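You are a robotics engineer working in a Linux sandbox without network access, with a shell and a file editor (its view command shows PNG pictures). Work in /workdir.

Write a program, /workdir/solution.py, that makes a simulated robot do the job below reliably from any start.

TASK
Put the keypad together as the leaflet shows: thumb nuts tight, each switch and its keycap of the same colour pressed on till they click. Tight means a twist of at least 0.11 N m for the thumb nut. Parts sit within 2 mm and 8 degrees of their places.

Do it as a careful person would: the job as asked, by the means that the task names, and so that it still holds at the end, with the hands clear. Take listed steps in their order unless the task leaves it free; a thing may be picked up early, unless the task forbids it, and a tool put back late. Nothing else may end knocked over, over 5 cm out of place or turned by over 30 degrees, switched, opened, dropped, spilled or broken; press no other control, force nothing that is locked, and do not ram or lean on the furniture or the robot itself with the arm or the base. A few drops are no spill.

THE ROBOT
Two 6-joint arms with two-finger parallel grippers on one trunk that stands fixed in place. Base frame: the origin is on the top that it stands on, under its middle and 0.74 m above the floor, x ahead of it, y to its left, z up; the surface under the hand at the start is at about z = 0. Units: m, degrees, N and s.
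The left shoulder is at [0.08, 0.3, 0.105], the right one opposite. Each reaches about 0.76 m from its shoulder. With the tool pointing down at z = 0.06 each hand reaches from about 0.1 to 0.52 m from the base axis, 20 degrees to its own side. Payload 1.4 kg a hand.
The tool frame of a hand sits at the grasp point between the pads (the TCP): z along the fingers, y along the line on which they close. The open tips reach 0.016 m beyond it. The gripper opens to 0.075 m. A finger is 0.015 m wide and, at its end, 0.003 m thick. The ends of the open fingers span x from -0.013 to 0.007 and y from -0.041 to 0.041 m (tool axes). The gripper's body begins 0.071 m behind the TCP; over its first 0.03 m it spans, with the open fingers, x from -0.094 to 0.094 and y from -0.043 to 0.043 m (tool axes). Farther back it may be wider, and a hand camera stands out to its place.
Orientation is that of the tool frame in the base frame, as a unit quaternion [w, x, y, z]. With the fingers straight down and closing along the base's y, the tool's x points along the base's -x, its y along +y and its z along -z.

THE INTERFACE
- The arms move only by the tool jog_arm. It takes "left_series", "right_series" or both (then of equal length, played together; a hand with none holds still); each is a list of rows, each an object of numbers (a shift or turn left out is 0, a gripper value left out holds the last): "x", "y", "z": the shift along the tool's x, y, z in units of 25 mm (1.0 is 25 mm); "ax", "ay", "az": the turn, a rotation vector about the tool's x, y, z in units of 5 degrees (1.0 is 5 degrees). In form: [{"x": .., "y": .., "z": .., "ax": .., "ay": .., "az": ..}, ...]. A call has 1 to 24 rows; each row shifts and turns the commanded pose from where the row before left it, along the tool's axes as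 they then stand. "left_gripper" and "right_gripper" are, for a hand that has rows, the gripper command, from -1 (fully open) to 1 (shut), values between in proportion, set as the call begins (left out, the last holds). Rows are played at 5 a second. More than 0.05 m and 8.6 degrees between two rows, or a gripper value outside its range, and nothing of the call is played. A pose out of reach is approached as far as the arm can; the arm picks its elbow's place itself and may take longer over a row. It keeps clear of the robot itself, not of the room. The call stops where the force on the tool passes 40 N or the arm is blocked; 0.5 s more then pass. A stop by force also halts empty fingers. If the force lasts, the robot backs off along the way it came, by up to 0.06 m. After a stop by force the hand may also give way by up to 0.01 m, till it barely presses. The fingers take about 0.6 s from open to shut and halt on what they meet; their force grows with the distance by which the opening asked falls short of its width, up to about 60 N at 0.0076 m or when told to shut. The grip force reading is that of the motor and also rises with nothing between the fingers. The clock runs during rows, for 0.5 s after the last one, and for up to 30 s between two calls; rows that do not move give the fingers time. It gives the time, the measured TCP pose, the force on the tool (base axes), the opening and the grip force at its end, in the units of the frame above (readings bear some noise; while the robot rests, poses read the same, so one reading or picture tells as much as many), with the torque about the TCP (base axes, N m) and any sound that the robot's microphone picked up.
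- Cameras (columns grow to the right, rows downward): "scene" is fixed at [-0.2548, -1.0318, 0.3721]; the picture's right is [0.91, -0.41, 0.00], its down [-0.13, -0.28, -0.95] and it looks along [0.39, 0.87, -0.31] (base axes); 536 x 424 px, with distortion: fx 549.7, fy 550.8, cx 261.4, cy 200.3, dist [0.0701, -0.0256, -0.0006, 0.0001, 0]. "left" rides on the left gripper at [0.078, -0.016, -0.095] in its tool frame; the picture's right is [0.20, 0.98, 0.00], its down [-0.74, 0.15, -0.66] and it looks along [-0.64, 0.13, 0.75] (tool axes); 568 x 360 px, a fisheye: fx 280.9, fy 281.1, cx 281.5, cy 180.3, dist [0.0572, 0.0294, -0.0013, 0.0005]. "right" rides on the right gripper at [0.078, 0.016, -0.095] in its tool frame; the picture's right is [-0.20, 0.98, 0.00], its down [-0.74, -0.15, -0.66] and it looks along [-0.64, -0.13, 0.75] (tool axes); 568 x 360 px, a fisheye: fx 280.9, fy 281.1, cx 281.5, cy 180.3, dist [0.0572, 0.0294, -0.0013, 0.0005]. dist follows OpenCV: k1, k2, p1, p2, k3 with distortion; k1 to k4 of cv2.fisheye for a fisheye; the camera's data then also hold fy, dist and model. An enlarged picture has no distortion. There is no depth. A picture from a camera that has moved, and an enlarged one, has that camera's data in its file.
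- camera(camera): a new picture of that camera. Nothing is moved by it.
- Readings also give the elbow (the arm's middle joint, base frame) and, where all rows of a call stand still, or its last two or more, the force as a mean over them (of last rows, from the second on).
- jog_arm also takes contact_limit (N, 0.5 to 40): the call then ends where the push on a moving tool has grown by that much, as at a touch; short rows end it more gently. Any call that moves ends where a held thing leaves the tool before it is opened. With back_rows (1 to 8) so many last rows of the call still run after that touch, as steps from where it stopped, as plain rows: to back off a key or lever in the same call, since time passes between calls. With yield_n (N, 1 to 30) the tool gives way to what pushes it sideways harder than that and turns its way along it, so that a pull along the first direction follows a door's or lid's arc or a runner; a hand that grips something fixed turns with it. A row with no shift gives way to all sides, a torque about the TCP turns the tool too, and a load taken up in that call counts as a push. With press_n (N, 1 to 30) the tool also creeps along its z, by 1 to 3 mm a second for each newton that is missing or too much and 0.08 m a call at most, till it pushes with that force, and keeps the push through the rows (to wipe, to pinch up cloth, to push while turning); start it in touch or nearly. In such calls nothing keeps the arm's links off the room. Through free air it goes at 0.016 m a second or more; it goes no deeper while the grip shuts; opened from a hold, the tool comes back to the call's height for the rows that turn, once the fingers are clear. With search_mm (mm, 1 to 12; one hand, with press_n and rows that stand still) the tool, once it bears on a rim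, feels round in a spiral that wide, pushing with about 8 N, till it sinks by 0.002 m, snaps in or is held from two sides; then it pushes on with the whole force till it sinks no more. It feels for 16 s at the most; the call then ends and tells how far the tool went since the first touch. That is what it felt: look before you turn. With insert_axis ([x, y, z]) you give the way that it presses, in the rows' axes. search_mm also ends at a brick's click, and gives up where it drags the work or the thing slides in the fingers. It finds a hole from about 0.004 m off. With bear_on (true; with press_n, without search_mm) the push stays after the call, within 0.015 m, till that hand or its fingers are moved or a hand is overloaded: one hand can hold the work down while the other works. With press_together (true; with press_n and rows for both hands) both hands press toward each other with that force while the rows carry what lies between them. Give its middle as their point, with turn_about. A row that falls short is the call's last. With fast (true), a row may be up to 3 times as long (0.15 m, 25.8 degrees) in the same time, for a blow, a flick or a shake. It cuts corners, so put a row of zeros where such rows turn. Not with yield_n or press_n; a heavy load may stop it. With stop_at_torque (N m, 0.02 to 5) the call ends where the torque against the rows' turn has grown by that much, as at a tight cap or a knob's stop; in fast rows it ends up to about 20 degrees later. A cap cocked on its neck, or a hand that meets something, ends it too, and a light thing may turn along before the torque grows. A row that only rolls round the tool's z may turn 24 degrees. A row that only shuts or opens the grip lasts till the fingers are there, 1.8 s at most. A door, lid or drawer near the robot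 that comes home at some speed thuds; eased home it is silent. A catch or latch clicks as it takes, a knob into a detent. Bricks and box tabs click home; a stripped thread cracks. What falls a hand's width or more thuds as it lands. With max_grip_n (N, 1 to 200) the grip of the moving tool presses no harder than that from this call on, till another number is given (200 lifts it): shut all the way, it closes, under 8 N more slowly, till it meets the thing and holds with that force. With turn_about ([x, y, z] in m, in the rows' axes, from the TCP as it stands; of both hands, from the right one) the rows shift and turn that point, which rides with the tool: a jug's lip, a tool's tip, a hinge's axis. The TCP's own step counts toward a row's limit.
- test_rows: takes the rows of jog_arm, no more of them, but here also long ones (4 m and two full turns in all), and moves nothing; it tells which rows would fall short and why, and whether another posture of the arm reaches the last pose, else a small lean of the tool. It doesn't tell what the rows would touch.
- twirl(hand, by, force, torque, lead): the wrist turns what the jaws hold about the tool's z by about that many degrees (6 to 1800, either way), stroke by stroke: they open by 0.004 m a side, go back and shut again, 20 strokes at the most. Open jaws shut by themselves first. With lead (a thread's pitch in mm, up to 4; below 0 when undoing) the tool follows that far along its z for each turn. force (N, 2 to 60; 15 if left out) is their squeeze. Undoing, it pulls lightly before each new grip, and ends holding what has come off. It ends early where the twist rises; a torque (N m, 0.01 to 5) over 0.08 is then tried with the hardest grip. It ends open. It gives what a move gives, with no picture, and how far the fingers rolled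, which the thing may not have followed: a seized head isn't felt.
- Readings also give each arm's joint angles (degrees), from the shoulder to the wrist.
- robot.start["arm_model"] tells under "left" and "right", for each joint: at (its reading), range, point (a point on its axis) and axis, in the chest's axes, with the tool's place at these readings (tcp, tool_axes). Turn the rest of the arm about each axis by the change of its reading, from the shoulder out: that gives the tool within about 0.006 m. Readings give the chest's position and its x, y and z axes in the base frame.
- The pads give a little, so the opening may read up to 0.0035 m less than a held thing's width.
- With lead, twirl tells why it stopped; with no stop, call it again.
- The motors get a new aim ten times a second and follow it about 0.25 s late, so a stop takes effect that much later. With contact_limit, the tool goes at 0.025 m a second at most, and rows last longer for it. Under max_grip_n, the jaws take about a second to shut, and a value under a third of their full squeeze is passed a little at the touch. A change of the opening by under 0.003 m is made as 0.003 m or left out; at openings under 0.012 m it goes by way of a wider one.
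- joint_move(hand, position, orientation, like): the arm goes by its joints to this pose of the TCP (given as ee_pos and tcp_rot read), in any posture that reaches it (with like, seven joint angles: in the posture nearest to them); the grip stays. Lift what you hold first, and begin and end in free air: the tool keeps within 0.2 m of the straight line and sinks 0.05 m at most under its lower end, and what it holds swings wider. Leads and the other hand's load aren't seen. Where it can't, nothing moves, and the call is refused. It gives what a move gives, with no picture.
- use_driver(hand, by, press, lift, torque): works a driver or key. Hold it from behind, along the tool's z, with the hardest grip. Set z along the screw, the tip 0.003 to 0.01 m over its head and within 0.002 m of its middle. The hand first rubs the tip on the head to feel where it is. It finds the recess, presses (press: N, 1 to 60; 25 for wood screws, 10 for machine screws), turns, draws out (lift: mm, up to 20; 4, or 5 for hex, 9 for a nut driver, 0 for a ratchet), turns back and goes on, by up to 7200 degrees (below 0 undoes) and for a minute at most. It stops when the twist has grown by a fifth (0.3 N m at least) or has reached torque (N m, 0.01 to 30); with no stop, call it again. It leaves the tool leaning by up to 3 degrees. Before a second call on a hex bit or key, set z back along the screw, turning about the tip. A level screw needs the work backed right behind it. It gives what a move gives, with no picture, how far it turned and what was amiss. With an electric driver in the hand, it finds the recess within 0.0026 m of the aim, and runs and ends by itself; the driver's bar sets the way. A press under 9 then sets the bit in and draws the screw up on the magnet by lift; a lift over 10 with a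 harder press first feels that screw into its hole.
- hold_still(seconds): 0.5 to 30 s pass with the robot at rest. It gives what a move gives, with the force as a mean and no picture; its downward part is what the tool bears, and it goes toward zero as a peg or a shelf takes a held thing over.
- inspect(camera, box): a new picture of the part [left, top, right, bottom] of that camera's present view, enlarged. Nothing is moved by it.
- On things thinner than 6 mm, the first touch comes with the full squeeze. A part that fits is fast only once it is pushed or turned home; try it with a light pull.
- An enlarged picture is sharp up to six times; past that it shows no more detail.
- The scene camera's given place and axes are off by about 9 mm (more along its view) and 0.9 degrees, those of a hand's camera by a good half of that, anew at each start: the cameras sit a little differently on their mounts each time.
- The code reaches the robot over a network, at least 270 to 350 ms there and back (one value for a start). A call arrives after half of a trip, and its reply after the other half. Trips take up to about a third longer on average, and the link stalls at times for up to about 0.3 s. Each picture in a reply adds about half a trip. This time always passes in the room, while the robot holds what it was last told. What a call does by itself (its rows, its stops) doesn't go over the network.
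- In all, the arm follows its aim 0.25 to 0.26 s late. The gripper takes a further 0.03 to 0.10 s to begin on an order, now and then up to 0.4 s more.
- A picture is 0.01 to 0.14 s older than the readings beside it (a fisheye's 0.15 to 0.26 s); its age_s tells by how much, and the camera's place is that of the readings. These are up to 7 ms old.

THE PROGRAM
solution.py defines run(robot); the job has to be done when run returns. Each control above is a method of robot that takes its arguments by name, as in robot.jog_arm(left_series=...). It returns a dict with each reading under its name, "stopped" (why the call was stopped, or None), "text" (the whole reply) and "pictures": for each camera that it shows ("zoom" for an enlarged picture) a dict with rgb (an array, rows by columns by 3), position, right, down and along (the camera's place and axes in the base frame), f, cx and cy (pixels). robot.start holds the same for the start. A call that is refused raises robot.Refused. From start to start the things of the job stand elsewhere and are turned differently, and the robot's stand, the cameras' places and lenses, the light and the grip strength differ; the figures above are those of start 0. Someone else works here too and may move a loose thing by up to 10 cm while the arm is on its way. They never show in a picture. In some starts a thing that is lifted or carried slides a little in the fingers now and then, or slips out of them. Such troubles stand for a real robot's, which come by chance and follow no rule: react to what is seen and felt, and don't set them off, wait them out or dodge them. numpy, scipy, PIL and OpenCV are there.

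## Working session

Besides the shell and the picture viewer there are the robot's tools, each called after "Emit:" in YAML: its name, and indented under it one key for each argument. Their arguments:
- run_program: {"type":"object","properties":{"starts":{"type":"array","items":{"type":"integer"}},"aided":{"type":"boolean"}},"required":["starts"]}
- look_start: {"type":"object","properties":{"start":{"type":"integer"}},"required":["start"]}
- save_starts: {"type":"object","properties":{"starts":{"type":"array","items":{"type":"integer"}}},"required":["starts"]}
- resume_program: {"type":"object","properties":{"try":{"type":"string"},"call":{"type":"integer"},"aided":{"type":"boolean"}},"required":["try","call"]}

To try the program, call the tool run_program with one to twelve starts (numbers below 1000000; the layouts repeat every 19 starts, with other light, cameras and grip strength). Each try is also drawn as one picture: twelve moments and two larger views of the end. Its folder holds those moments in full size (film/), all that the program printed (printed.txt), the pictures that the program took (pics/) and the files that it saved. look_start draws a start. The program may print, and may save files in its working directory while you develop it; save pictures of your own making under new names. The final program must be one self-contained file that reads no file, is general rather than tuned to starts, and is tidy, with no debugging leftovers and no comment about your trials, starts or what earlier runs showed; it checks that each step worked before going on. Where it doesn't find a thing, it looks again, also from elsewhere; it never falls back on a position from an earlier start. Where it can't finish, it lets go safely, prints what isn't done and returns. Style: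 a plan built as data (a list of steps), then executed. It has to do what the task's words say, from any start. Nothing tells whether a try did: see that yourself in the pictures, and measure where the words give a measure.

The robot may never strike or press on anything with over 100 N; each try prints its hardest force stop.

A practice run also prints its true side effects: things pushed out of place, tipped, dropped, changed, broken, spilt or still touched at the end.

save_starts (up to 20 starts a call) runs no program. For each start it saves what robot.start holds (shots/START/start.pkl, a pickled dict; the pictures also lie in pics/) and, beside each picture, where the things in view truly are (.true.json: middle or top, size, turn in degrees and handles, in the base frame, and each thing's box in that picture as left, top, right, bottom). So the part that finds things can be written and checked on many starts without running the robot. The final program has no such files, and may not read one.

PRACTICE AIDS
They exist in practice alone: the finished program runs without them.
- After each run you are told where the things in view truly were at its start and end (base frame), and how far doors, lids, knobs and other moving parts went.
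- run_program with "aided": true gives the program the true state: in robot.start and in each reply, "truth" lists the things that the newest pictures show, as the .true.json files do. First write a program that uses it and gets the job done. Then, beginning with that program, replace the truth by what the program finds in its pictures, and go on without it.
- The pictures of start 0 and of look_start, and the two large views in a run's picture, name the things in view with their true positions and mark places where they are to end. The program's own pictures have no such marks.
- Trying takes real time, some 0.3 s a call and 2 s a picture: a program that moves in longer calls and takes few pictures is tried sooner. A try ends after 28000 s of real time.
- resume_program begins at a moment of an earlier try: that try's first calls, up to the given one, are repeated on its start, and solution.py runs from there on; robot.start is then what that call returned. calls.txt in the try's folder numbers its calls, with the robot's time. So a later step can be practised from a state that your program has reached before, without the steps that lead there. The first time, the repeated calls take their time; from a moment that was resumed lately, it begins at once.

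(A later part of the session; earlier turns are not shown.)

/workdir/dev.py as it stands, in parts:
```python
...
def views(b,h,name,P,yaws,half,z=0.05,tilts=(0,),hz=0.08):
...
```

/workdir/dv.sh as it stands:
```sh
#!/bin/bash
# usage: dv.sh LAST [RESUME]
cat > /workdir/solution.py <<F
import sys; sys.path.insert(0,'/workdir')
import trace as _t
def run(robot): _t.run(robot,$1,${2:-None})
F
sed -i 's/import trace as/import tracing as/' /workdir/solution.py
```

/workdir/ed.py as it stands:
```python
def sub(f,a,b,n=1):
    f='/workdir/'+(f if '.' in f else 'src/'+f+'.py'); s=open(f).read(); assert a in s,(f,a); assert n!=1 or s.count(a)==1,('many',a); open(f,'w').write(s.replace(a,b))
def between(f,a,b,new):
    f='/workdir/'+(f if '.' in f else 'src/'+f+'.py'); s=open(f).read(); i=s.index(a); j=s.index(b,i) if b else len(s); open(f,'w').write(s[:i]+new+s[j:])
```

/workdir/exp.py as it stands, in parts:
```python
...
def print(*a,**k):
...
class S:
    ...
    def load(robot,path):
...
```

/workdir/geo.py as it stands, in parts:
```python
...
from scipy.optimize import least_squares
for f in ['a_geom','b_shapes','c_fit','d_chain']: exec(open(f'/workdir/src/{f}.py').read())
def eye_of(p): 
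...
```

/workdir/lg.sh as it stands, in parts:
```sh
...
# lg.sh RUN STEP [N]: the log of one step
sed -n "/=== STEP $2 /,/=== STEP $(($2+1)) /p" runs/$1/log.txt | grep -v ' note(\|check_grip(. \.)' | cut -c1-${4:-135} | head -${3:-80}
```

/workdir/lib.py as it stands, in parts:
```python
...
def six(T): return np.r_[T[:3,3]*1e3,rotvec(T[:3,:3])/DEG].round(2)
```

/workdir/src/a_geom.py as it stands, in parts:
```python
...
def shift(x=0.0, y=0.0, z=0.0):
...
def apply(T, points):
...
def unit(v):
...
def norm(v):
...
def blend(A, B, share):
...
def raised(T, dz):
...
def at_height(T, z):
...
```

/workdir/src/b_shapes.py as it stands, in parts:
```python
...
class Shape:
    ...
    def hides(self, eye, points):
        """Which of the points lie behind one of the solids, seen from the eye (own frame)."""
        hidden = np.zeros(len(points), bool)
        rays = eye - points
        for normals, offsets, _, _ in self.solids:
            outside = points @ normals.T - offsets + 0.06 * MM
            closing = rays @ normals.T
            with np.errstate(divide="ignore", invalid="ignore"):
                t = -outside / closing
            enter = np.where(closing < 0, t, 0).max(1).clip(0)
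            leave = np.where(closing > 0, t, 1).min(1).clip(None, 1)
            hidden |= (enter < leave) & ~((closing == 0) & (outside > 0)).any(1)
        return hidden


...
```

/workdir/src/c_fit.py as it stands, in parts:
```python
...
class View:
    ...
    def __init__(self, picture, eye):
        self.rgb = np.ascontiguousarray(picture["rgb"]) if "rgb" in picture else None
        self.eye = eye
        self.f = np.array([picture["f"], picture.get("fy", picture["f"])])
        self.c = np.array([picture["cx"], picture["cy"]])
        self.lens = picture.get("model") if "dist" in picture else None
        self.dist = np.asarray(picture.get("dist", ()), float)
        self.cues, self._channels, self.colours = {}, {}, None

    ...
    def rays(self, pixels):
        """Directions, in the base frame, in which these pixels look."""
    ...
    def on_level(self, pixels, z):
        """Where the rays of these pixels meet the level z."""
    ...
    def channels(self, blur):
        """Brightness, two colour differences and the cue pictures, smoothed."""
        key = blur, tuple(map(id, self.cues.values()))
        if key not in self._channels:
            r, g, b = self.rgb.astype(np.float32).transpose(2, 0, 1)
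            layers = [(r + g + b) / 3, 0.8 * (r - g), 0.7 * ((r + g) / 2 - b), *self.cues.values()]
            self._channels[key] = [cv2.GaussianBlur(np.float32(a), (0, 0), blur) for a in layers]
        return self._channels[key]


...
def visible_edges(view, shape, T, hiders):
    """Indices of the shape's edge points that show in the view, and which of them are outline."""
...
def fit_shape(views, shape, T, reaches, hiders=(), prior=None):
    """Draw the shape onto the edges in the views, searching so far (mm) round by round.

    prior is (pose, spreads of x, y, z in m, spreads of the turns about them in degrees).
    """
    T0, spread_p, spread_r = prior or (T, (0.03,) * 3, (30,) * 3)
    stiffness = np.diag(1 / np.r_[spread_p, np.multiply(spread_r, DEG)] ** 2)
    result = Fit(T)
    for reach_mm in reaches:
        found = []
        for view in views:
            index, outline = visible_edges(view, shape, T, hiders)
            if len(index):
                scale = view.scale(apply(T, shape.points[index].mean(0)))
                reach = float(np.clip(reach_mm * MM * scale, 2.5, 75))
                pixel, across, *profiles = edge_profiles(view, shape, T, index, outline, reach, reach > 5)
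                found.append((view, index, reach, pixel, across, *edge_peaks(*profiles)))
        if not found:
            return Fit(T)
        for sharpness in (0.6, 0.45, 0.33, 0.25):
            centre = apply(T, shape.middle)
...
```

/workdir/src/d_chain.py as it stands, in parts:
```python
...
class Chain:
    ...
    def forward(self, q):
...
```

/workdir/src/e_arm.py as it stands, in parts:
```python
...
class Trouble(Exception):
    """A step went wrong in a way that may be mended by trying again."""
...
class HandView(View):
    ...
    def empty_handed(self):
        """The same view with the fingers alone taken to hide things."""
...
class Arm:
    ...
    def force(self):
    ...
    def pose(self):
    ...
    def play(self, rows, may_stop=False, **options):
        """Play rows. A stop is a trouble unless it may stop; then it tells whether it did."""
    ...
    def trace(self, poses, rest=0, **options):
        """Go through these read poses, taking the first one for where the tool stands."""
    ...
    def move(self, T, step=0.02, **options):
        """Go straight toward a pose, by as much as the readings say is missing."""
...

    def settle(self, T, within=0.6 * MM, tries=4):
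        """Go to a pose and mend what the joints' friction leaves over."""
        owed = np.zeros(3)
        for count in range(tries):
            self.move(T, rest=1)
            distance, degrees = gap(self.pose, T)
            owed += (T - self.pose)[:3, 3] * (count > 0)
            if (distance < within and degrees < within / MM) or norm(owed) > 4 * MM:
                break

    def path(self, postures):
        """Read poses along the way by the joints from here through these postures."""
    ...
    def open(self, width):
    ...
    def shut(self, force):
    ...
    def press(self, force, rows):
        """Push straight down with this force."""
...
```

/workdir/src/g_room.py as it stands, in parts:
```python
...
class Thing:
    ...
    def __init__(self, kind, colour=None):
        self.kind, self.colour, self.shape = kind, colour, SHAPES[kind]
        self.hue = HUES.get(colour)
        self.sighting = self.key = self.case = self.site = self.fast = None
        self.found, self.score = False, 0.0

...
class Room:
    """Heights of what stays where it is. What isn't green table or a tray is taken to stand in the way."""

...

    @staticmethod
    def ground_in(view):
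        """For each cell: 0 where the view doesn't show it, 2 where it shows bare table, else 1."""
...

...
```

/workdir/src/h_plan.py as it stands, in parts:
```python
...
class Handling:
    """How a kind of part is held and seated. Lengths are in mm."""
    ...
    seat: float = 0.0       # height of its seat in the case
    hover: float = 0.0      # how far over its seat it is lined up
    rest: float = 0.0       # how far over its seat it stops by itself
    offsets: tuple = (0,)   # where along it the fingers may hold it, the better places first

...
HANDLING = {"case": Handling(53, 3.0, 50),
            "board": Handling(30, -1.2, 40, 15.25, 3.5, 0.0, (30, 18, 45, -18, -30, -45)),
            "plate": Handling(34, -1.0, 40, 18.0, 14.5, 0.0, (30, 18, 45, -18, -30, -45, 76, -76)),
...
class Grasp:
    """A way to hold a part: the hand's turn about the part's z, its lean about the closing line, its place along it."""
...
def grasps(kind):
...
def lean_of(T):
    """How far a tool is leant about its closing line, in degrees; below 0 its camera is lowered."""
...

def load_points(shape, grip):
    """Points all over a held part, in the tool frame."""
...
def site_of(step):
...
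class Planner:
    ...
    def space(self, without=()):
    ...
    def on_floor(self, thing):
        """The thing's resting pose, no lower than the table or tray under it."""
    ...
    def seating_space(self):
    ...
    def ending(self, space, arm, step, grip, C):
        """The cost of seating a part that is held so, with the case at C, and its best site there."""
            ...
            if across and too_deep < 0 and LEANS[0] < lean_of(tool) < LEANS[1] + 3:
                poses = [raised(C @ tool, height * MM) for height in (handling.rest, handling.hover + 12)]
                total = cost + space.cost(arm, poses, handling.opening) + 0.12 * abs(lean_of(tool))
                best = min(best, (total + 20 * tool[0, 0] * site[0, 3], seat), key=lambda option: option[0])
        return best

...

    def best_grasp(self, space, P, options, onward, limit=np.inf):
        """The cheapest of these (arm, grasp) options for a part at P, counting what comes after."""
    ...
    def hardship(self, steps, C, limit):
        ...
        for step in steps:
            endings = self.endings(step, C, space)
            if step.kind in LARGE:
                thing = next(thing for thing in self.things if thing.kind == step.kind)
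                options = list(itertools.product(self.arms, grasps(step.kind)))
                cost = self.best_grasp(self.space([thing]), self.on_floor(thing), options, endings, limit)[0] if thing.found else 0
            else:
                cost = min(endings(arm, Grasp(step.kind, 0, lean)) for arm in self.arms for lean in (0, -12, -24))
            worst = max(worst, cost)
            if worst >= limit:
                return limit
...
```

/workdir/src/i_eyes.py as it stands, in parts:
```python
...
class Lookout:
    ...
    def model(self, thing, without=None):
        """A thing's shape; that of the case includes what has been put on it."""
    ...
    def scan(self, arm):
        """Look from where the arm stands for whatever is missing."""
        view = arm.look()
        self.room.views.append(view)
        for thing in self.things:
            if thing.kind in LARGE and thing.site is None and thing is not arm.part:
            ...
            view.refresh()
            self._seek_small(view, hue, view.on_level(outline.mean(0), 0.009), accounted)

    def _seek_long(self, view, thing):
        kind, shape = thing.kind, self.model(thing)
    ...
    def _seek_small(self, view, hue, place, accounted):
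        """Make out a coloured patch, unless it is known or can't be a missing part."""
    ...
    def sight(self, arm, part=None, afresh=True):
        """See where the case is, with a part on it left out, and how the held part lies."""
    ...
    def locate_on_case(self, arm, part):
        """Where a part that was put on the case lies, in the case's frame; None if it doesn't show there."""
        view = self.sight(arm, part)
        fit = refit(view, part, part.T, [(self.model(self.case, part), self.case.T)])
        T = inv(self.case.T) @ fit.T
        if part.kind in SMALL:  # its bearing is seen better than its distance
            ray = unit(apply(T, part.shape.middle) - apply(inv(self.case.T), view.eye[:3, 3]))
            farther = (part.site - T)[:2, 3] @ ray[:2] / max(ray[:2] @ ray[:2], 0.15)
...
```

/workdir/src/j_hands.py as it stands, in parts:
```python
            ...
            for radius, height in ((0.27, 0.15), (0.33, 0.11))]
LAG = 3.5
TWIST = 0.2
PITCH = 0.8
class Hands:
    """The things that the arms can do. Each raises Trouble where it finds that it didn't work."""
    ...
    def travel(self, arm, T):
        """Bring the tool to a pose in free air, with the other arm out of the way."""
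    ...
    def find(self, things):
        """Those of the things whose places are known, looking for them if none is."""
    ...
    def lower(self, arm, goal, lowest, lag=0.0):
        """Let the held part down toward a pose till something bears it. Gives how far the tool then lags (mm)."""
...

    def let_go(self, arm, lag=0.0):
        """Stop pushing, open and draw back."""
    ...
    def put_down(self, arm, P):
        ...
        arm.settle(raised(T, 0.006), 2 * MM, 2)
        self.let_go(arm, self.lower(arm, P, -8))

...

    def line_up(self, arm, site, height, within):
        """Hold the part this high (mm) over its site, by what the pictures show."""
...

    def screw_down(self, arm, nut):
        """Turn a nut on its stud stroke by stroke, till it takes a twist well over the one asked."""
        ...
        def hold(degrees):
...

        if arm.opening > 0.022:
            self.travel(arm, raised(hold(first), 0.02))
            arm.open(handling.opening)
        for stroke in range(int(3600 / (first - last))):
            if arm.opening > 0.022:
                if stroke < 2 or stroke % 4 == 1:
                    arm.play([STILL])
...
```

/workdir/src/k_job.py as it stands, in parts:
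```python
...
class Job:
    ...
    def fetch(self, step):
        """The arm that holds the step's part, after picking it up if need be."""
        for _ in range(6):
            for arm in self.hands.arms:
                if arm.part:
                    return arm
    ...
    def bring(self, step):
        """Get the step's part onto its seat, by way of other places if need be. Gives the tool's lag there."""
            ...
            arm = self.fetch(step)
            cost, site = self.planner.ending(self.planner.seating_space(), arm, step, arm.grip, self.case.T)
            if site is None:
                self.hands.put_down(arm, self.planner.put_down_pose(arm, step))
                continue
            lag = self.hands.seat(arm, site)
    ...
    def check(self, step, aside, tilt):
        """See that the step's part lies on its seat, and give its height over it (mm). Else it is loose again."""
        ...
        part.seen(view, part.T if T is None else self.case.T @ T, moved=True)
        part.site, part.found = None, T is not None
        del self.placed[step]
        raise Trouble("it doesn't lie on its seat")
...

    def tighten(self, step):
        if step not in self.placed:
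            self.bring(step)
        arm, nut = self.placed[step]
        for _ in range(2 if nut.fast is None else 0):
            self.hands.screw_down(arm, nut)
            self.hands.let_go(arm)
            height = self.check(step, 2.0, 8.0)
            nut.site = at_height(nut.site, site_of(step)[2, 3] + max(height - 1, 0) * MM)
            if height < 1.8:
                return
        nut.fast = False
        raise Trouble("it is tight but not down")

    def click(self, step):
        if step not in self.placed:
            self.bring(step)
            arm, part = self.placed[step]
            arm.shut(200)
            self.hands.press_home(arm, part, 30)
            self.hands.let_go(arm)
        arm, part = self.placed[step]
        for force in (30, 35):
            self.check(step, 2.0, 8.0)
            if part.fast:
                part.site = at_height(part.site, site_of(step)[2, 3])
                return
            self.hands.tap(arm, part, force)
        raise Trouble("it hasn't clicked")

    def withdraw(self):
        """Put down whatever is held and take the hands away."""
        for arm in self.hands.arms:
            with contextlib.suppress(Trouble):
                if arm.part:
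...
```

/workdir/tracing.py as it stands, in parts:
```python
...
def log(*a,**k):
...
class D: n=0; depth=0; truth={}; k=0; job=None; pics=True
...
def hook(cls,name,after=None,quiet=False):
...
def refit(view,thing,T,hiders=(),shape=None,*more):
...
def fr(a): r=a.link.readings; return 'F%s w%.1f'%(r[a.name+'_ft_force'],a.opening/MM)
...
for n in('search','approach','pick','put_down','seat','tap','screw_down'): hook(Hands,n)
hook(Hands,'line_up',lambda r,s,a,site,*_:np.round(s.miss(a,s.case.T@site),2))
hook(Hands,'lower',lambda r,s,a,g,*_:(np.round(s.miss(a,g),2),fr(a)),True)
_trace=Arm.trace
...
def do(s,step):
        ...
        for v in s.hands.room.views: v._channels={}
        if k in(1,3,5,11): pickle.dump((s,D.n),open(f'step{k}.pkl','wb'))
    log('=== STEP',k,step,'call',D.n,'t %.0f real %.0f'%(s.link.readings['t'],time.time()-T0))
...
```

Emit:
run_program:
  starts: [2,5]

```text
start 2: the program ran to its end; ended at 107 s after 66 calls; force stops 0; side effects: none; picture: runs/034_start2/film.png
truly, at the start (base frame, m): keypad case middle [0.3, 0.07, 0.015], turned -90.0 degrees; circuit board middle [0.397, 0.344, 0.013], turned -95.0 degrees; switch plate middle [0.347, -0.177, 0.016], turned -92.0 degrees; thumb nut middle [0.249, 0.201, 0.006], turned -30.0 degrees; thumb nut middle [0.364, -0.013, 0.006], turned -152.0 degrees; orange switch middle [0.449, 0.172, 0.008], turned -173.0 degrees; yellow switch middle [0.159, 0.279, 0.006], turned -13.0 degrees; green switch middle [0.39, 0.436, 0.014], turned -4.0 degrees; blue switch middle [0.29, 0.214, 0.008], turned -134.0 degrees; purple switch middle [0.107, 0.112, 0.008], turned -5.0 degrees; red keycap middle [0.432, -0.024, 0.006], turned 157.0 degrees; orange keycap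 middle [0.338, -0.312, 0.006], turned 57.0 degrees; yellow keycap middle [0.244, 0.037, 0.006], turned -173.0 degrees; green keycap middle [0.202, -0.254, 0.012], turned -58.0 degrees; blue keycap middle [0.132, -0.122, 0.01], turned 120.0 degrees; purple keycap middle [0.166, -0.017, 0.006], turned 84.0 degrees
truly, at the end (base frame, m): keypad case middle [0.3, 0.07, 0.015], turned -90.0 degrees; circuit board middle [0.397, 0.344, 0.013], turned -95.0 degrees; switch plate middle [0.347, -0.177, 0.016], turned -92.0 degrees; thumb nut middle [0.249, 0.201, 0.006], turned -30.0 degrees; thumb nut middle [0.364, -0.013, 0.006], turned -152.0 degrees; red switch middle [0.119, 0.365, 0.008], turned -171.0 degrees; orange switch middle [0.449, 0.172, 0.008], turned -173.0 degrees; green switch middle [0.39, 0.436, 0.014], turned -4.0 degrees; blue switch middle [0.29, 0.214, 0.008], turned -134.0 degrees; purple switch middle [0.107, 0.112, 0.008], turned -5.0 degrees; red keycap middle [0.432, -0.024, 0.006], turned 157.0 degrees; orange keycap middle [0.338, -0.312, 0.006], turned 57.0 degrees; yellow keycap middle [0.244, 0.037, 0.006], turned -173.0 degrees; green keycap middle [0.202, -0.254, 0.012], turned -58.0 degrees; blue keycap middle [0.132, -0.122, 0.01], turned 120.0 degrees; purple keycap middle [0.166, -0.017, 0.006], turned 84.0 degrees

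start 5: the program ran to its end; ended at 104 s after 66 calls; force stops 0; side effects: none; picture: runs/034_start5/film.png
truly, at the start (base frame, m): keypad case middle [0.356, 0.216, 0.015], turned -95.0 degrees; circuit board middle [0.452, 0.46, 0.013], turned -90.0 degrees; switch plate middle [0.45, -0.02, 0.016], turned -90.0 degrees; thumb nut middle [0.504, 0.455, 0.006], turned -40.0 degrees; thumb nut middle [0.356, -0.132, 0.008], turned 0.0 degrees; red switch middle [0.297, 0.394, 0.014], turned -88.0 degrees; orange switch middle [0.457, 0.191, 0.008], turned 150.0 degrees; yellow switch middle [0.295, 0.29, 0.008], turned 16.0 degrees; green switch middle [0.207, 0.423, 0.008], turned 121.0 degrees; blue switch middle [0.467, 0.368, 0.014], turned 136.0 degrees; purple switch middle [0.394, 0.477, 0.014], turned -153.0 degrees; red keycap middle [0.499, -0.012, 0.009], turned -63.0 degrees; orange keycap middle [0.309, -0.113, 0.012], turned -152.0 degrees; yellow keycap middle [0.57, -0.036, 0.006], turned -6.0 degrees; green keycap middle [0.276, 0.247, 0.006], turned -173.0 degrees; blue keycap middle [0.223, -0.148, 0.006], turned -15.0 degrees
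truly, at the end (base frame, m): keypad case middle [0.356, 0.216, 0.015], turned -95.0 degrees; circuit board middle [0.452, 0.46, 0.013], turned -90.0 degrees; switch plate middle [0.45, -0.02, 0.016], turned -90.0 degrees; thumb nut middle [0.504, 0.455, 0.006], turned -40.0 degrees; thumb nut middle [0.356, -0.132, 0.008], turned 0.0 degrees; red switch middle [0.297, 0.394, 0.014], turned -88.0 degrees; orange switch middle [0.457, 0.191, 0.008], turned 150.0 degrees; yellow switch middle [0.295, 0.29, 0.008], turned 16.0 degrees; green switch middle [0.207, 0.423, 0.008], turned 121.0 degrees; blue switch middle [0.467, 0.368, 0.014], turned 136.0 degrees; purple switch middle [0.394, 0.477, 0.014], turned -153.0 degrees; red keycap middle [0.499, -0.012, 0.009], turned -63.0 degrees; orange keycap middle [0.309, -0.113, 0.012], turned -152.0 degrees; yellow keycap middle [0.57, -0.036, 0.006], turned -6.0 degrees; green keycap middle [0.276, 0.247, 0.006], turned -173.0 degrees; blue keycap middle [0.223, -0.148, 0.006], turned -15.0 degrees
```

```bash
cd /workdir && for r in $(ls -d runs/* | tail -2); do grep "OFF\|Trace\|Error\|!!" $r/log.txt | cut -c1-220; done
```

```text
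OFF rate 0.22 [ 0.    0.04  0.19 -0.23  0.    0.  ]
OFF stroke (0.6, 0, 0, 0, 0, 0) [[0.1, -1.4, 0.8], [-0.8, 0.5, 0.3], [0.9, 0.1, -0.6], [0.8, 0.1, 0.0]] [ 0.14 -0.29 -0.1 ]
OFF   down [[0.4, -0.5, -0.8], [-0.0, -0.4, -3.3], [0.2, -0.2, -4.4], [-0.2, -0.3, -6.0]]
OFF stroke (0.6, 0.6, 0.8, 2, 2, 2) [[-0.1, -0.1, -0.7], [-0.6, -0.6, 1.0], [0.5, 0.0, -1.1], [-0.6, -0.1, 0.2]] [ 0.03 -0.25  0.26]
OFF   down [[-0.0, 0.6, -1.3], [-1.4, 0.6, -3.2], [-0.7, 0.6, -4.8], [-0.1, 0.1, -5.2]]
OFF band 0 [ 0.47  0.21 -0.19  0.11  0.18  0.13]
OFF band 1 [-0.09  0.83  0.    0.09 -0.08  0.01]
OFF band 2 [-0.07 -0.12  0.12  0.25 -0.04  0.04]
OFF band 3 [-0.04 -0.11  0.01  0.26  0.03  0.07]
OFF band 4 [-0.01  0.11 -0.27  0.19  0.26 -0.12]
OFF band 5 [-0.05 -0.03  0.02 -0.08  0.06  0.29]
OFF rate 0.32 [ 0.    0.03  0.19 -0.22  0.    0.  ]
OFF stroke (0.6, 0, 0, 0, 0, 0) [[-0.2, 1.1, 1.8], [0.5, -0.7, 0.5], [0.2, -0.3, -1.1], [-0.2, 0.3, 0.3]] [-0.11  0.11 -0.  ]
OFF   down [[0.5, 0.4, -1.5], [0.6, 0.1, -2.6], [-0.2, -0.1, -4.3], [0.8, -0.3, -5.6]]
OFF stroke (0.6, 0.6, 0.8, 2, 2, 2) [[-0.3, -0.3, 0.5], [0.2, 0.0, -0.5], [-1.9, 0.4, -1.5], [0.5, -1.2, 1.2]] [ 0.    0.   -0.11]
OFF   down [[0.4, 0.2, -1.2], [0.2, 1.0, -2.5], [0.6, 0.6, -4.0], [0.9, 0.8, -5.7]]
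OFF rate 0.42 [ 0.   -0.    0.23 -0.23  0.    0.  ]
OFF stroke (0.6, 0, 0, 0, 0, 0) [[1.1, -0.6, 2.2], [0.1, 0.2, -1.5], [-0.4, -0.5, -0.5], [0.4, -0.0, -0.4]] [-0.08 -0.04  0.26]
OFF   down [[-0.1, -0.2, -1.5], [-0.2, -0.4, -3.0], [-0.2, -0.2, -4.1], [-0.3, -0.5, -5.8]]
OFF stroke (0.6, 0.6, 0.8, 2, 2, 2) [[-0.9, 0.0, -0.9], [1.3, 0.7, 2.1], [0.5, 0.6, 0.8], [-0.8, -1.9, -1.0]] [-0.42  0.11 -0.18]
OFF   down [[0.3, -0.2, -1.0], [-0.0, -0.1, -3.1], [0.2, -0.5, -4.8], [0.1, -0.1, -6.6]]
OFF rate 0.22 [ 0.    0.04  0.19 -0.23  0.    0.  ]
OFF stroke (0.6, 0, 0, 0, 0, 0) [[0.4, -1.6, 0.5], [0.0, 0.1, 0.3], [0.2, -0.2, 0.0], [0.0, -0.1, -1.0]] [ 0.07 -0.15 -0.11]
OFF   down [[-0.1, 0.1, -1.7], [-0.8, 0.2, -3.0], [-0.3, -0.4, -4.6], [0.3, -0.2, -6.3]]
OFF stroke (0.6, 0.6, 0.8, 2, 2, 2) [[-0.6, -0.1, 0.9], [0.3, 0.0, 0.6], [-0.0, -0.6, -0.7], [-0.7, 0.1, 1.1]] [-0.04 -0.11  0.11]
OFF   down [[0.4, -0.3, -1.7], [0.5, -0.3, -3.5], [0.5, -0.4, -5.3], [-0.3, -0.5, -7.3]]
OFF band 0 [ 0.12 -0.07 -0.09  0.16 -0.   -0.11]
OFF band 1 [-0.22  0.72 -0.16 -0.12 -0.16 -0.11]
OFF band 2 [ 0.1  -0.08  0.98 -0.49 -0.01 -0.02]
OFF band 3 [ 0.04  0.07 -0.09  0.12 -0.07  0.27]
OFF band 4 [ 0.01  0.02 -0.18  0.32  0.03 -0.11]
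OFF band 5 [-0.08  0.   -0.03  0.02 -0.    0.15]
OFF rate 0.32 [ 0.    0.03  0.19 -0.22  0.    0.  ]
OFF stroke (0.6, 0, 0, 0, 0, 0) [[1.3, 0.8, -0.3], [0.3, 0.9, 2.1], [-1.0, -0.6, -2.0], [-0.8, -0.3, 0.9]] [ 0.11 -0.11  0.23]
OFF   down [[-0.1, 0.2, -1.6], [0.8, 0.4, -1.9], [1.2, 0.2, -3.2], [0.8, -0.9, -5.8]]
OFF stroke (0.6, 0.6, 0.8, 2, 2, 2) [[-0.0, 1.5, 1.0], [0.3, 0.2, -0.6], [0.0, -1.7, 0.5], [-0.9, -0.7, 1.1]] [-0.   -0.34  0.11]
OFF   down [[0.4, 0.0, -1.8], [1.1, 0.4, -3.8], [0.4, 0.2, -5.2], [0.2, 0.1, -7.5]]
OFF rate 0.42 [ 0.   -0.    0.23 -0.23  0.    0.  ]
OFF stroke (0.6, 0, 0, 0, 0, 0) [[1.3, 0.2, 2.4], [-0.4, -1.1, -0.9], [0.2, 0.7, -1.0], [-1.0, -0.3, -0.2]] [-0.28  0.03 -0.23]
OFF   down [[1.0, -0.2, 0.0], [1.0, -0.2, -1.0], [-0.1, -0.7, -4.8], [0.8, 0.9, -5.3]]
OFF stroke (0.6, 0.6, 0.8, 2, 2, 2) [[0.5, -2.7, -1.1], [0.1, 0.9, 2.4], [-2.0, -0.5, -1.3], [2.2, 0.0, 1.7]] [ 0.4  -0.1  -0.04]
OFF   down [[-0.9, -0.1, -2.8], [-1.1, -0.8, -4.9], [-1.0, -0.3, -7.0], [-0.9, -0.3, -8.0]]
```

```bash
cd /workdir && cat > x1.py <<'E'
import sys; sys.path.insert(0,'/workdir')
from tracing import *
def run(robot):
    job,D.n=pickle.load(open('/workdir/runs/031_start2/step3.pkl','rb')); job.link.robot=robot
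    step=job.plan[4]; h=job.hands
    try:
        arm=job.fetch(step); ch=arm.chain
        cost,site=job.planner.ending(job.planner.seating_space(),arm,step,arm.grip,job.case.T)
        h.travel(arm,raised(job.case.T@site,0.03)@inv(arm.grip)); job.lookout.sight(arm); job.lookout.sight(arm)
        C0=job.case.T; rad=unit((arm.pose[:3,3]-ch.foot)*(1,1,0)); B=np.array([rad,np.cross(Z,rad),Z])
        p0=arm.pose[:3,3]; f0=ch.forward(arm.q)[:3,3]; cmd=np.zeros(3)
        for d in [(0,0,0)]*2+[(0,0,-1.5)]*8+[(0,0.5,0)]*6+[(0.5,0,0)]*6+[(0,0,6),(0,0,-6)]*3:
            arm.trace([arm.read,pose(p=B.T@d*MM)@arm.read],rest=1); cmd+=d
            job.lookout.sight(arm,afresh=False)
            seen=(C0@inv(job.case.T)@arm.pose)[:3,3]
            log('OFF',cmd,'read',(B@(arm.pose[:3,3]-p0)/MM).round(1),'seen',(B@(seen-p0)/MM).round(1),'fk',(B@(ch.forward(arm.q)[:3,3]-f0)/MM).round(1),arm.q)
    except Exception: log(traceback.format_exc())
E
cp x1.py solution.py
```

```text
(no output)
```

Emit:
resume_program:
  try: "031_start2"
  call: 208

```text
start 2: the program ran to its end; ended at 356 s after 79 calls; force stops 0; side effects: keys nut0 is still touched; picture: runs/035_start2/film.png
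truly, at the start (base frame, m): keypad case middle [0.3, 0.07, 0.015], turned -90.0 degrees; circuit board middle [0.397, 0.344, 0.013], turned -95.0 degrees; switch plate middle [0.347, -0.177, 0.016], turned -92.0 degrees; thumb nut middle [0.249, 0.201, 0.006], turned -30.0 degrees; thumb nut middle [0.364, -0.013, 0.006], turned -152.0 degrees; orange switch middle [0.449, 0.172, 0.008], turned -173.0 degrees; yellow switch middle [0.159, 0.279, 0.006], turned -13.0 degrees; green switch middle [0.39, 0.436, 0.014], turned -4.0 degrees; blue switch middle [0.29, 0.214, 0.008], turned -134.0 degrees; purple switch middle [0.107, 0.112, 0.008], turned -5.0 degrees; red keycap middle [0.432, -0.024, 0.006], turned 157.0 degrees; orange keycap middle [0.338, -0.312, 0.006], turned 57.0 degrees; yellow keycap middle [0.244, 0.037, 0.006], turned -173.0 degrees; green keycap middle [0.202, -0.254, 0.012], turned -58.0 degrees; blue keycap middle [0.132, -0.122, 0.01], turned 120.0 degrees; purple keycap middle [0.166, -0.017, 0.006], turned 84.0 degrees
truly, at the end (base frame, m): keypad case middle [0.3, 0.07, 0.015], turned -90.0 degrees; circuit board middle [0.302, 0.07, 0.014], turned -90.0 degrees; switch plate middle [0.3, 0.07, 0.02], turned -90.0 degrees; thumb nut middle [0.299, -0.015, 0.048], turned 26.0 degrees; thumb nut middle [0.364, -0.013, 0.006], turned -152.0 degrees; red switch middle [0.119, 0.365, 0.008], turned -171.0 degrees; orange switch middle [0.449, 0.172, 0.008], turned -173.0 degrees; yellow switch middle [0.159, 0.279, 0.006], turned -13.0 degrees; green switch middle [0.39, 0.436, 0.014], turned -4.0 degrees; blue switch middle [0.29, 0.214, 0.008], turned -134.0 degrees; purple switch middle [0.107, 0.112, 0.008], turned -5.0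 degrees; orange keycap middle [0.338, -0.312, 0.006], turned 57.0 degrees; yellow keycap middle [0.244, 0.037, 0.006], turned -173.0 degrees; green keycap middle [0.202, -0.254, 0.012], turned -58.0 degrees; blue keycap middle [0.132, -0.122, 0.01], turned 120.0 degrees; purple keycap middle [0.166, -0.017, 0.006], turned 84.0 degrees
```

```bash
cd /workdir && r=$(ls -d runs/* | tail -1); grep "OFF\|Trace\|Error\|!!" $r/log.txt | cut -c1-220
```

```text
OFF [0. 0. 0.] read [0. 0. 0.] seen [-0. -0. -0.] fk [0. 0. 0.] [46.8 29.  80.2 71.4 90.1 83.4]
OFF [0. 0. 0.] read [-0.1 -0.1  0. ] seen [-0.  -0.  -0.1] fk [0. 0. 0.] [46.8 29.  80.2 71.4 90.1 83.4]
OFF [ 0.   0.  -1.5] read [-0.7 -0.2 -1.2] seen [-0.7 -0.1 -1.2] fk [-0.5 -0.1 -1.3] [46.8 29.  80.5 71.2 90.1 83.4]
OFF [ 0.  0. -3.] read [-1.3  0.  -3.1] seen [-1.4 -0.2 -3.3] fk [-1.2 -0.1 -3.5] [46.8 29.  81.  70.8 90.1 83.4]
OFF [ 0.   0.  -4.5] read [-1.4  0.2 -4.2] seen [-1.5 -0.2 -4.4] fk [-1.3 -0.1 -4.4] [46.8 29.  81.2 70.6 90.1 83.4]
OFF [ 0.  0. -6.] read [-2.   0.2 -5.5] seen [-1.8 -0.2 -5.7] fk [-1.4 -0.2 -5.7] [46.8 29.  81.5 70.3 90.1 83.4]
OFF [ 0.   0.  -7.5] read [-2.   0.2 -7.2] seen [-1.9 -0.2 -7.3] fk [-1.6  0.5 -7.4] [46.7 29.  81.9 69.9 90.1 83.4]
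OFF [ 0.  0. -9.] read [-2.   0.2 -8.7] seen [-1.8 -0.2 -8.8] fk [-1.4 -0.1 -8.7] [46.8 29.  82.2 69.5 90.1 83.4]
OFF [  0.    0.  -10.5] read [-1.6 -0.6 -9.7] seen [ -2.   -0.2 -10.2] fk [-1.6 -0.9 -9.8] [46.9 28.9 82.6 69.1 90.1 83.4]
OFF [  0.   0. -12.] read [ -1.4  -0.  -10. ] seen [ -1.5  -0.2 -10.4] fk [ -1.6  -0.2 -10.5] [46.8 29.  82.6 69.1 90.1 83.4]
OFF [  0.    0.5 -12. ] read [ -1.5  -0.1 -10.2] seen [ -1.6  -0.2 -10.4] fk [ -1.6  -0.2 -10.5] [46.8 29.  82.6 69.1 90.1 83.4]
OFF [  0.   1. -12.] read [ -1.5  -0.1 -10.3] seen [ -1.6  -0.2 -10.4] fk [ -1.6  -0.2 -10.5] [46.8 29.  82.6 69.1 90.1 83.4]
OFF [  0.    1.5 -12. ] read [ -1.9   0.3 -10.9] seen [ -1.9  -0.1 -10.9] fk [ -1.8   0.5 -10.9] [46.7 29.  82.7 69.  90.1 83.3]
OFF [  0.   2. -12.] read [ -1.6   1.3 -11.1] seen [ -1.8   0.5 -11.1] fk [ -1.4   1.2 -10.9] [46.6 29.  82.7 68.9 90.1 83.2]
OFF [  0.    2.5 -12. ] read [ -1.6   1.3 -11.2] seen [ -1.8   0.6 -11.1] fk [ -1.4   1.2 -10.9] [46.6 29.  82.7 68.9 90.1 83.2]
OFF [  0.   3. -12.] read [ -1.6   1.3 -11.2] seen [ -1.8   0.6 -11.1] fk [ -1.4   1.2 -10.9] [46.6 29.  82.7 68.9 90.1 83.2]
OFF [  0.5   3.  -12. ] read [ -1.6   2.1 -10.6] seen [ -1.7   1.4 -10.9] fk [ -1.4   1.9 -10.5] [46.5 29.  82.6 69.  90.1 83.1]
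OFF [  1.   3. -12.] read [ -1.5   2.1 -10.6] seen [ -1.7   1.4 -11. ] fk [ -1.    2.  -10.5] [46.5 29.  82.6 68.9 90.1 83.1]
OFF [  1.5   3.  -12. ] read [ -1.3   1.9 -11.4] seen [ -1.3   1.5 -11.6] fk [ -1.1   2.  -11.4] [46.5 29.2 82.5 69.  90.1 83.1]
OFF [  2.   3. -12.] read [ -1.3   1.9 -11.4] seen [ -1.2   1.5 -11.6] fk [ -1.1   2.  -11.4] [46.5 29.2 82.5 69.  90.1 83.1]
OFF [  2.5   3.  -12. ] read [ -0.2   2.7 -11.1] seen [ -0.1   1.8 -11.4] fk [  0.1   2.1 -11.4] [46.5 29.4 82.2 69.  90.1 83. ]
OFF [  3.   3. -12.] read [ -0.1   2.6 -11.1] seen [ -0.1   1.8 -11.4] fk [  0.1   2.1 -11.4] [46.5 29.4 82.2 69.  90.1 83. ]
OFF [ 3.  3. -6.] read [ 1.3  2.2 -6.2] seen [ 1.3  2.  -6.2] fk [ 1.1  2.2 -6.4] [46.5 29.5 80.9 70.2 90.1 83. ]
OFF [  3.   3. -12.] read [ 1.6  2.  -9.7] seen [ 1.5  2.  -9.8] fk [ 1.5  2.3 -9.9] [46.5 29.5 81.7 69.2 90.1 83. ]
OFF [ 3.  3. -6.] read [ 1.5  1.9 -5.4] seen [ 1.6  2.  -5.6] fk [ 1.7  2.3 -5.5] [46.5 29.5 80.7 70.3 90.1 83. ]
OFF [  3.   3. -12.] read [ 1.8  2.1 -9.4] seen [ 1.8  2.1 -9.5] fk [ 2.1  2.3 -9. ] [46.5 29.5 81.5 69.3 90.1 83. ]
OFF [ 3.  3. -6.] read [ 0.2  2.3 -6.8] seen [ 0.3  1.9 -7.1] fk [ 0.7  2.2 -6.4] [46.5 29.5 80.9 70.3 90.1 83. ]
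OFF [  3.   3. -12.] read [ 1.6  2.  -9.5] seen [ 1.5  2.1 -9.6] fk [ 1.6  2.3 -9.7] [46.5 29.6 81.5 69.4 90.1 83. ]
```

```bash
cd /workdir && cat > e1.py <<'E'
from ed import *
between('j_hands','''    @staticmethod
    def miss''','''    def let_go''','''    def lower(self, arm, P):
        """Let the held part down toward a pose till something bears it. Gives how far the tool then lags (mm)."""
        tool = P @ inv(arm.grip)
        sent = arm.pose[2, 3]
        while tool[2, 3] - 0.01 < arm.pose[2, 3] < sent + LAG * MM:
            sent -= 2 * MM
            arm.move(raised(blend(arm.pose, at_height(tool, arm.pose[2, 3]), 0.3), -2 * MM))
        return (arm.pose[2, 3] - sent) / MM

''')
sub('j_hands','self.lower(arm, P, -8))','self.lower(arm, P))')
between('j_hands','''    def line_up''','''    def tap''','''    def miss(self, arm, site):
        """The held part's pose seen from its site, and how far it is to the side and over it (mm)."""
        self.lookout.sight(arm, afresh=False)
        Q = inv(self.case.T @ site) @ arm.pose @ arm.grip
        ends = np.outer((-1, 1), X) * 0.8 * arm.part.shape.corners[:, 0].max() * (arm.part.kind != "nut")
        return Q, np.linalg.norm((apply(Q, ends) - ends)[:, :2], axis=1).max() / MM, Q[2, 3] / MM

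    def seat(self, arm, site):
        """Bring the held part onto its site. Gives the tool's lag there, or None if the case or the grip changed."""
        part, handling, before = arm.part, HANDLING[arm.part.kind], self.case.T @ site @ inv(arm.grip)
        aside = shift(y=0.04 * np.sign(apply(inv(self.case.T), arm.chain.foot)[1]) * (part.kind == "plate"))
        self.travel(arm, raised(self.case.T @ aside @ site, (handling.rim + 15) * MM) @ inv(arm.grip))
        self.lookout.sight(arm)
        if np.any(np.greater(gap(before, self.case.T @ site @ inv(arm.grip)), (0.02, 8))):
            return None
        for height in (15, 7)[part.kind != "plate":]:
            arm.move(self.case.T @ site @ shift(z=(handling.rim + height) * MM) @ inv(arm.grip), rest=1)
        for aim in AIMS:
            sideways = inv(site) @ inv(self.case.T) @ arm.pose
            lag = self.feed(arm, site @ pose(p=sideways[:3, :2] @ aim * (MM, MM, 0)))
            if lag is not None:
                return lag
        raise Trouble(f"the {part} doesn't go onto its seat")

    def feed(self, arm, site):
        """Steer the held part down by sight, easing off whenever it bears on the rim askew.

        Gives the tool's lag (mm) once the part is in, or None with the part lifted off again.
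        """
        handling, sent = HANDLING[arm.part.kind], np.inf
        for look in range(22):
            Q, aside, over = self.miss(arm, site)
            free, caught = over > handling.rim + 1.2, over < handling.rim - 1.5
            sent = over if free or not look else min(sent, over)
            lag, true = over - sent, caught or aside < handling.play + 0.02 * look
            if over < handling.rest + 1.6 and (lag > 2.5 or over < handling.rest - 1.5):
                return lag
            if lag > 6.5:
                break
            if true:
                down = np.clip(over - handling.rim - 0.5, 2.5, 4) + 1.5 * caught
            else:
                down = np.clip(over - handling.rim - 0.8 * aside, 0, 4) + min(2 - lag, 0)
            sent -= down
            beyond = 0 if true else -0.4 * MM * unit(Q[:3, 3] * (1, 1, 0))
            step = pose(blend(Q, np.eye(4), 0.8 if free else 0.3)[:3, :3], beyond + (over - down) * MM * Z)
            arm.move(self.case.T @ site @ step @ inv(arm.grip), rest=1)
        arm.move(raised(arm.pose, (lag + 6) * MM), rest=1)
        threaded = arm.part.kind == "nut" and self.miss(arm, site)[2] < min(over + 0.8, handling.rim)
        if threaded:
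            arm.move(raised(arm.pose, -6 * MM))
        return 0.0 if threaded else None

    def press_home(self, arm, part):
        """Push a part down till it clicks or a firm push is spent, then ease off."""
        snaps, calls = self.link.snaps, 0
        try:
            while self.link.snaps == snaps and calls < 3:
                calls += 1
                arm.press(30, 10)
                if arm.force[2] > 27:
                    break
            if self.link.snaps == snaps and arm.force[2] < 32:
                arm.move(raised(arm.pose, -5 * MM), step=0.002, rest=2, may_stop=True)
        finally:
            part.fast = part.fast or self.link.snaps > snaps
            for _ in range(calls + 1):
                if arm.force[2] > 9:
                    arm.press(2, 12)

''')
sub('j_hands','''LAG = 3.5
''','''AIMS = ((0, 0), (0.7, 0), (-0.7, 0), (0, 0.7), (0, -0.7))
LAG = 4.0
''')
between('j_hands','''    def tap''','''    def screw_down''','''    def tap(self, part):
        """Push a key down with the tips of the shut fingers."""
        rise = part.shape.corners[:, 2].max() - HANDLING[part.kind].tip * MM
        options = list(itertools.product(self.arms, grasps(part.kind)))
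        _, arm, grasp = self.planner.best_grasp(self.planner.space(), raised(part.T, rise), options,
                                                lambda arm, grasp: abs(grasp.lean) / 4 + softness(arm, part.T))
        if arm is None:
            raise Trouble(f"the {part} is out of reach")
        arm.shut(30)
        for height in (0.015, 0.006):
            self.travel(arm, raised(part.T, rise + height) @ grasp.T)
            self.lookout.sight(arm, afresh=height > 0.01)
        arm.settle(raised(part.T, rise + 0.002) @ grasp.T, tries=2)
        self.press_home(arm, part)
        arm.rise(0.02)
        arm.open(HANDLING[part.kind].opening)
        return arm

''')
sub('j_hands','''        if arm.opening > 0.022:
            self.travel(arm, raised(hold(first), 0.02))
            arm.open(handling.opening)
''','''        if not in_hand:
            self.travel(arm, raised(hold(first), 0.025))
            arm.open(handling.opening)
''')
sub('j_hands','''            if arm.opening > 0.022:
                if stroke < 2 or stroke % 4 == 1:
                    arm.play([STILL])
                    self.lookout.sight(arm, nut, afresh=False)
                arm.settle(hold(first), tries=3)
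''','''            if stroke or not in_hand:
                if stroke % 3 == in_hand:
                    arm.play([STILL])
                    self.lookout.sight(arm, nut, afresh=not stroke)
                arm.settle(hold(first), tries=3)
''')
sub('j_hands','def screw_down(self, arm, nut):','def screw_down(self, arm, nut, in_hand):')
sub('e_arm','def settle(self, T, within=0.6 * MM, tries=4):','def settle(self, T, within=0.9 * MM, tries=4):')
sub('h_plan','''    hover: float = 0.0      # how far over its seat it is lined up
    rest: float = 0.0       # how far over its seat it stops by itself
''','''    rim: float = 0.0        # how far over its seat it stops when it is askew
    rest: float = 0.0       # how far over its seat it stops when it is in
    play: float = 0.0       # how far to the side it may be and still go in
''')
between('h_plan','''            "board": Handling(''','''PAD =''','''            "board": Handling(30, -1.2, 40, 15.25, 1.2, 0.0, 0.6, (30, 18, 45, -18, -30, -45)),
            "plate": Handling(34, -1.0, 40, 18.0, 11.6, 0.0, 0.65, (30, 18, 45, -18, -30, -45, 76, -76)),
            "nut": Handling(18, 4.0, 45, 22.0, 7.6, 4.4, 0.45),
            "switch": Handling(16, 6.2, 30, 17.3, 4.9, 1.0, 0.55),
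            "keycap": Handling(18, 1.5, 40, 28.7, 4.8, 1.2, 0.55)}
''')
sub('h_plan','(handling.rest, handling.hover + 12)]','(handling.rest, handling.rim + 15)]')
sub('h_plan','''                total = cost + space.cost(arm, poses, handling.opening) + 0.12 * abs(lean_of(tool))
''','''                total = cost + space.cost(arm, poses, handling.opening) + 0.12 * abs(lean_of(tool))
                total += softness(arm, poses[0]) * (0.3 if step.kind in LARGE else 1)
''')
sub('h_plan','''def load_points''','''def softness(arm, T):
    """A cost for fine work at T: the farther the arm reaches, the less exact and the less firm it is."""
    return (max(norm((T[:3, 3] - arm.chain.foot)[:2]) - 0.33, 0) / 0.03) ** 2


def load_points''')
between('k_job','''            cost, site = self.planner.ending(''','''                self.hands.put_down(arm, self.planner.put_down_pose''','''            cost, site = self.planner.ending(self.planner.seating_space(), arm, step, arm.grip, self.case.T)
            if site is None or (cost > DETOUR and relays < 2 and cost > DETOUR + self.planner.least(step, self.case.T)):
                relays += 1
''')
sub('k_job','''        for _ in range(6):
            self.hands.find([self.case])
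''','''        relays = 0
        for _ in range(6):
            self.hands.find([self.case])
''')
sub('h_plan','''    def best_grasp''','''    def least(self, step, C, space=None):
        """The least cost of seating the step's part."""
        endings = self.endings(step, C, space)
        return min(endings(arm, Grasp(step.kind, 0, lean, HANDLING[step.kind].offsets[0]))
                   for arm in self.arms for lean in (0, -12, -24))

    def best_grasp''')
sub('h_plan','''            endings = self.endings(step, C, space)
            if step.kind in LARGE:
                thing = next(thing for thing in self.things if thing.kind == step.kind)
                options = list(itertools.product(self.arms, grasps(step.kind)))
                cost = self.best_grasp(self.space([thing]), self.on_floor(thing), options, endings, limit)[0] if thing.found else 0
            else:
                cost = min(endings(arm, Grasp(step.kind, 0, lean)) for arm in self.arms for lean in (0, -12, -24))
''','''            thing = next(thing for thing in self.things if thing.kind == step.kind)
            if step.kind in LARGE and thing.found:
                options, endings = itertools.product(self.arms, grasps(step.kind)), self.endings(step, C, space)
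                cost = self.best_grasp(self.space([thing]), self.on_floor(thing), options, endings, limit)[0]
            else:
                cost = self.least(step, C, space)
''')
between('k_job','''    def tighten''','''    def withdraw''','''    def tighten(self, step):
        in_hand = step not in self.placed
        if in_hand:
            self.bring(step)
        else:
            self.check(step, 2.0, 8.0)
        arm, nut = self.placed[step]
        while nut.stops < 2:
            self.hands.screw_down(arm, nut, in_hand)
            in_hand, nut.stops = False, nut.stops + 1
            self.hands.let_go(arm)
            height = self.check(step, 2.0, 8.0)
            nut.site = at_height(nut.site, site_of(step)[2, 3] + (height > 1.8) * height * MM)
            if height <= 1.8:
                return
        raise Trouble("it is tight but not down")

    def click(self, step):
        if step not in self.placed:
            self.bring(step)
            arm, part = self.placed[step]
            arm.shut(200)
            self.hands.press_home(arm, part)
            self.hands.let_go(arm)
        part = self.placed[step][1]
        self.check(step, 2.0, 8.0)
        if not part.fast:
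            self.placed[step] = self.hands.tap(part), part
            self.check(step, 2.0, 8.0)
        if not part.fast:
            raise Trouble("it hasn't clicked")
        part.site = at_height(part.site, site_of(step)[2, 3])

''')
sub('k_job','''        part.site, part.found = None, T is not None
''','''        part.site, part.found, part.fast, part.stops = None, T is not None, False, 0
''')
sub('g_room','''self.site = self.fast = None
        self.found, self.score = False, 0.0''','''self.site = None
        self.found, self.fast, self.score, self.stops = False, False, 0.0, 0''')
sub('i_eyes','''        view = self.sight(arm, part)
        fit = refit(''','''        view = self.sight(arm, part)
        for other in self.things:
            if other.site is not None and other.kind in SMALL and gap(other.site @ shift(z=-other.site[2, 3]), part.site)[0] > 0:
                pass
        fit = refit(''')
between('i_eyes','''        for other in self.things:
            if other.site is not None and other.kind in SMALL and gap''','''        fit = refit(view, part, part.T''','''        eye = view.eye[:3, 3] * (1, 1, 0)
        view.hiders += [(other.shape, other.T) for other in self.things if other.site is not None and other.kind in SMALL
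                        and norm(other.middle * (1, 1, 0) - eye) < norm(part.middle * (1, 1, 0) - eye) - 0.005]
''')
# visibility is worked out again only when the pose has moved
sub('c_fit','''    result = Fit(T)
    for reach_mm in reaches:
        found = []
        for view in views:
            index, outline = visible_edges(view, shape, T, hiders)
''','''    result, seen_at = Fit(T), None
    for reach_mm in reaches:
        if seen_at is None or np.abs(apply(T - seen_at, shape.corners)).max() > np.ptp(shape.corners) / 50:
            seen_at, edges = T, [visible_edges(view, shape, T, hiders) for view in views]
        found = []
        for view, (index, outline) in zip(views, edges):
''')
between('b_shapes','''        for normals, offsets, _, _ in self.solids:
            outside''','''        return hidden''','''        directions = unit(rays)
        for normals, offsets, corners, _ in self.solids:
            toward = unit(eye - corners)
            axis = unit(toward.mean(0))
            spread = (toward @ axis).min()
            near = np.flatnonzero(~hidden & ((directions @ axis >= spread) | (spread < 0)))
            outside = points[near] @ normals.T - offsets + 0.06 * MM
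            closing = rays[near] @ normals.T
            with np.errstate(divide="ignore", invalid="ignore"):
                t = -outside / closing
            enter = np.where(closing < 0, t, 0).max(1, initial=0)
            leave = np.where(closing > 0, t, 1).min(1, initial=1)
            hidden[near] = (enter < leave) & ~((closing == 0) & (outside > 0)).any(1)
''')
sub('tracing.py',"hook(Hands,'line_up',lambda r,s,a,site,*_:np.round(s.miss(a,s.case.T@site),2))\nhook(Hands,'lower',lambda r,s,a,g,*_:(np.round(s.miss(a,g),2),fr(a)),True)",
"hook(Hands,'feed',lambda r,s,a,*_:(r,fr(a)))\nhook(Hands,'lower',lambda r,s,a,g,*_:fr(a),True)\n_miss=Hands.miss\ndef ms(s,a,site):\n    r=_miss(s,a,site); log('  '*D.depth+'%d miss'%D.n,six(r[0]).round(1),'%.2f'%r[1],fr(a)); return r\nHands.miss=ms")
sub('tracing.py',"if k in(1,3,5,11):","if k in(1,2,3,4,5,8,11,14):")
E
python e1.py && python -c "import lib" && sed -i 's/check_grip(. \\.)/check_grip(. \\.)\\|^ \\{4,\\}[0-9]* sight(/' lg.sh && cat lg.sh && python - <<'E'
import sys; sys.path.insert(0,'/workdir')
from tracing import *
job,n=pickle.load(open('/workdir/runs/031_start3/step11.pkl','rb'))
import cProfile,pstats
v,(kind,col,T,hid,shape)=pickle.load(open('/workdir/runs/031_start3/dbg/1134_green_keycap.pkl','rb'))
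v._channels={}; v.cues={}; v.colours=None
def f():
    m=job.lookout.model(job.case); return fit_shape([v],hid[0][0],hid[0][1],(2.5,1.5,1,0.5),v.hiders)
cProfile.run('r=f()','/tmp/p'); pstats.Stats('/tmp/p').sort_stats('cumtime').print_stats(8); print(r.score)
E
```

```text
#!/bin/bash
# lg.sh RUN STEP [N]: the log of one step
sed -n "/=== STEP $2 /,/=== STEP $(($2+1)) /p" runs/$1/log.txt | grep -v ' note(\|check_grip(. \.)\|^ \{4,\}[0-9]* sight(' | cut -c1-${4:-135} | head -${3:-80}
Wed Dec 30 05:00:40 2026    /tmp/p

         10971 function calls in 0.054 seconds

   Ordered by: cumulative time
   List reduced from 151 to 8 due to restriction <8>

   ncalls  tottime  percall  cumtime  percall filename:lineno(function)
        1    0.000    0.000    0.054    0.054 {built-in method builtins.exec}
        1    0.000    0.000    0.054    0.054 <string>:1(<module>)
        1    0.000    0.000    0.054    0.054 <stdin>:7(f)
        1    0.005    0.005    0.052    0.052 /workdir/src/c_fit.py:127(fit_shape)
        4    0.006    0.002    0.019    0.005 /workdir/src/c_fit.py:92(edge_profiles)
        1    0.000    0.000    0.018    0.018 /workdir/src/c_fit.py:76(visible_edges)
        2    0.007    0.004    0.015    0.008 /workdir/src/b_shapes.py:53(hides)
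      697    0.009    0.000    0.009    0.000 {method 'reduce' of 'numpy.ufunc' objects}


0.7740482188250397
```

```bash
cd /workdir && python - <<'E'
from ed import *
sub('i_eyes','''        view = arm.look()
        self.room.views.append(view)
''','''        view = arm.look()
        self.room.views.append(view.empty_handed(keep=True))
''') if 0 else None
sub('i_eyes','''            self._seek_small(view, hue, view.on_level(outline.mean(0), 0.009), accounted)
''','''            self._seek_small(view, hue, view.on_level(outline.mean(0), 0.009), accounted)
        view.smoothed.clear()
''')
sub('c_fit','self._channels','self.smoothed',0)
sub('tracing.py','_channels','smoothed',0)
E
./dv.sh 17; python -c "import tracing"; (while true; do free -m | sed -n 2p; uptime; sleep 240; done > /tmp/mem.txt 2>&1 &)
```

```text
(no output)
```

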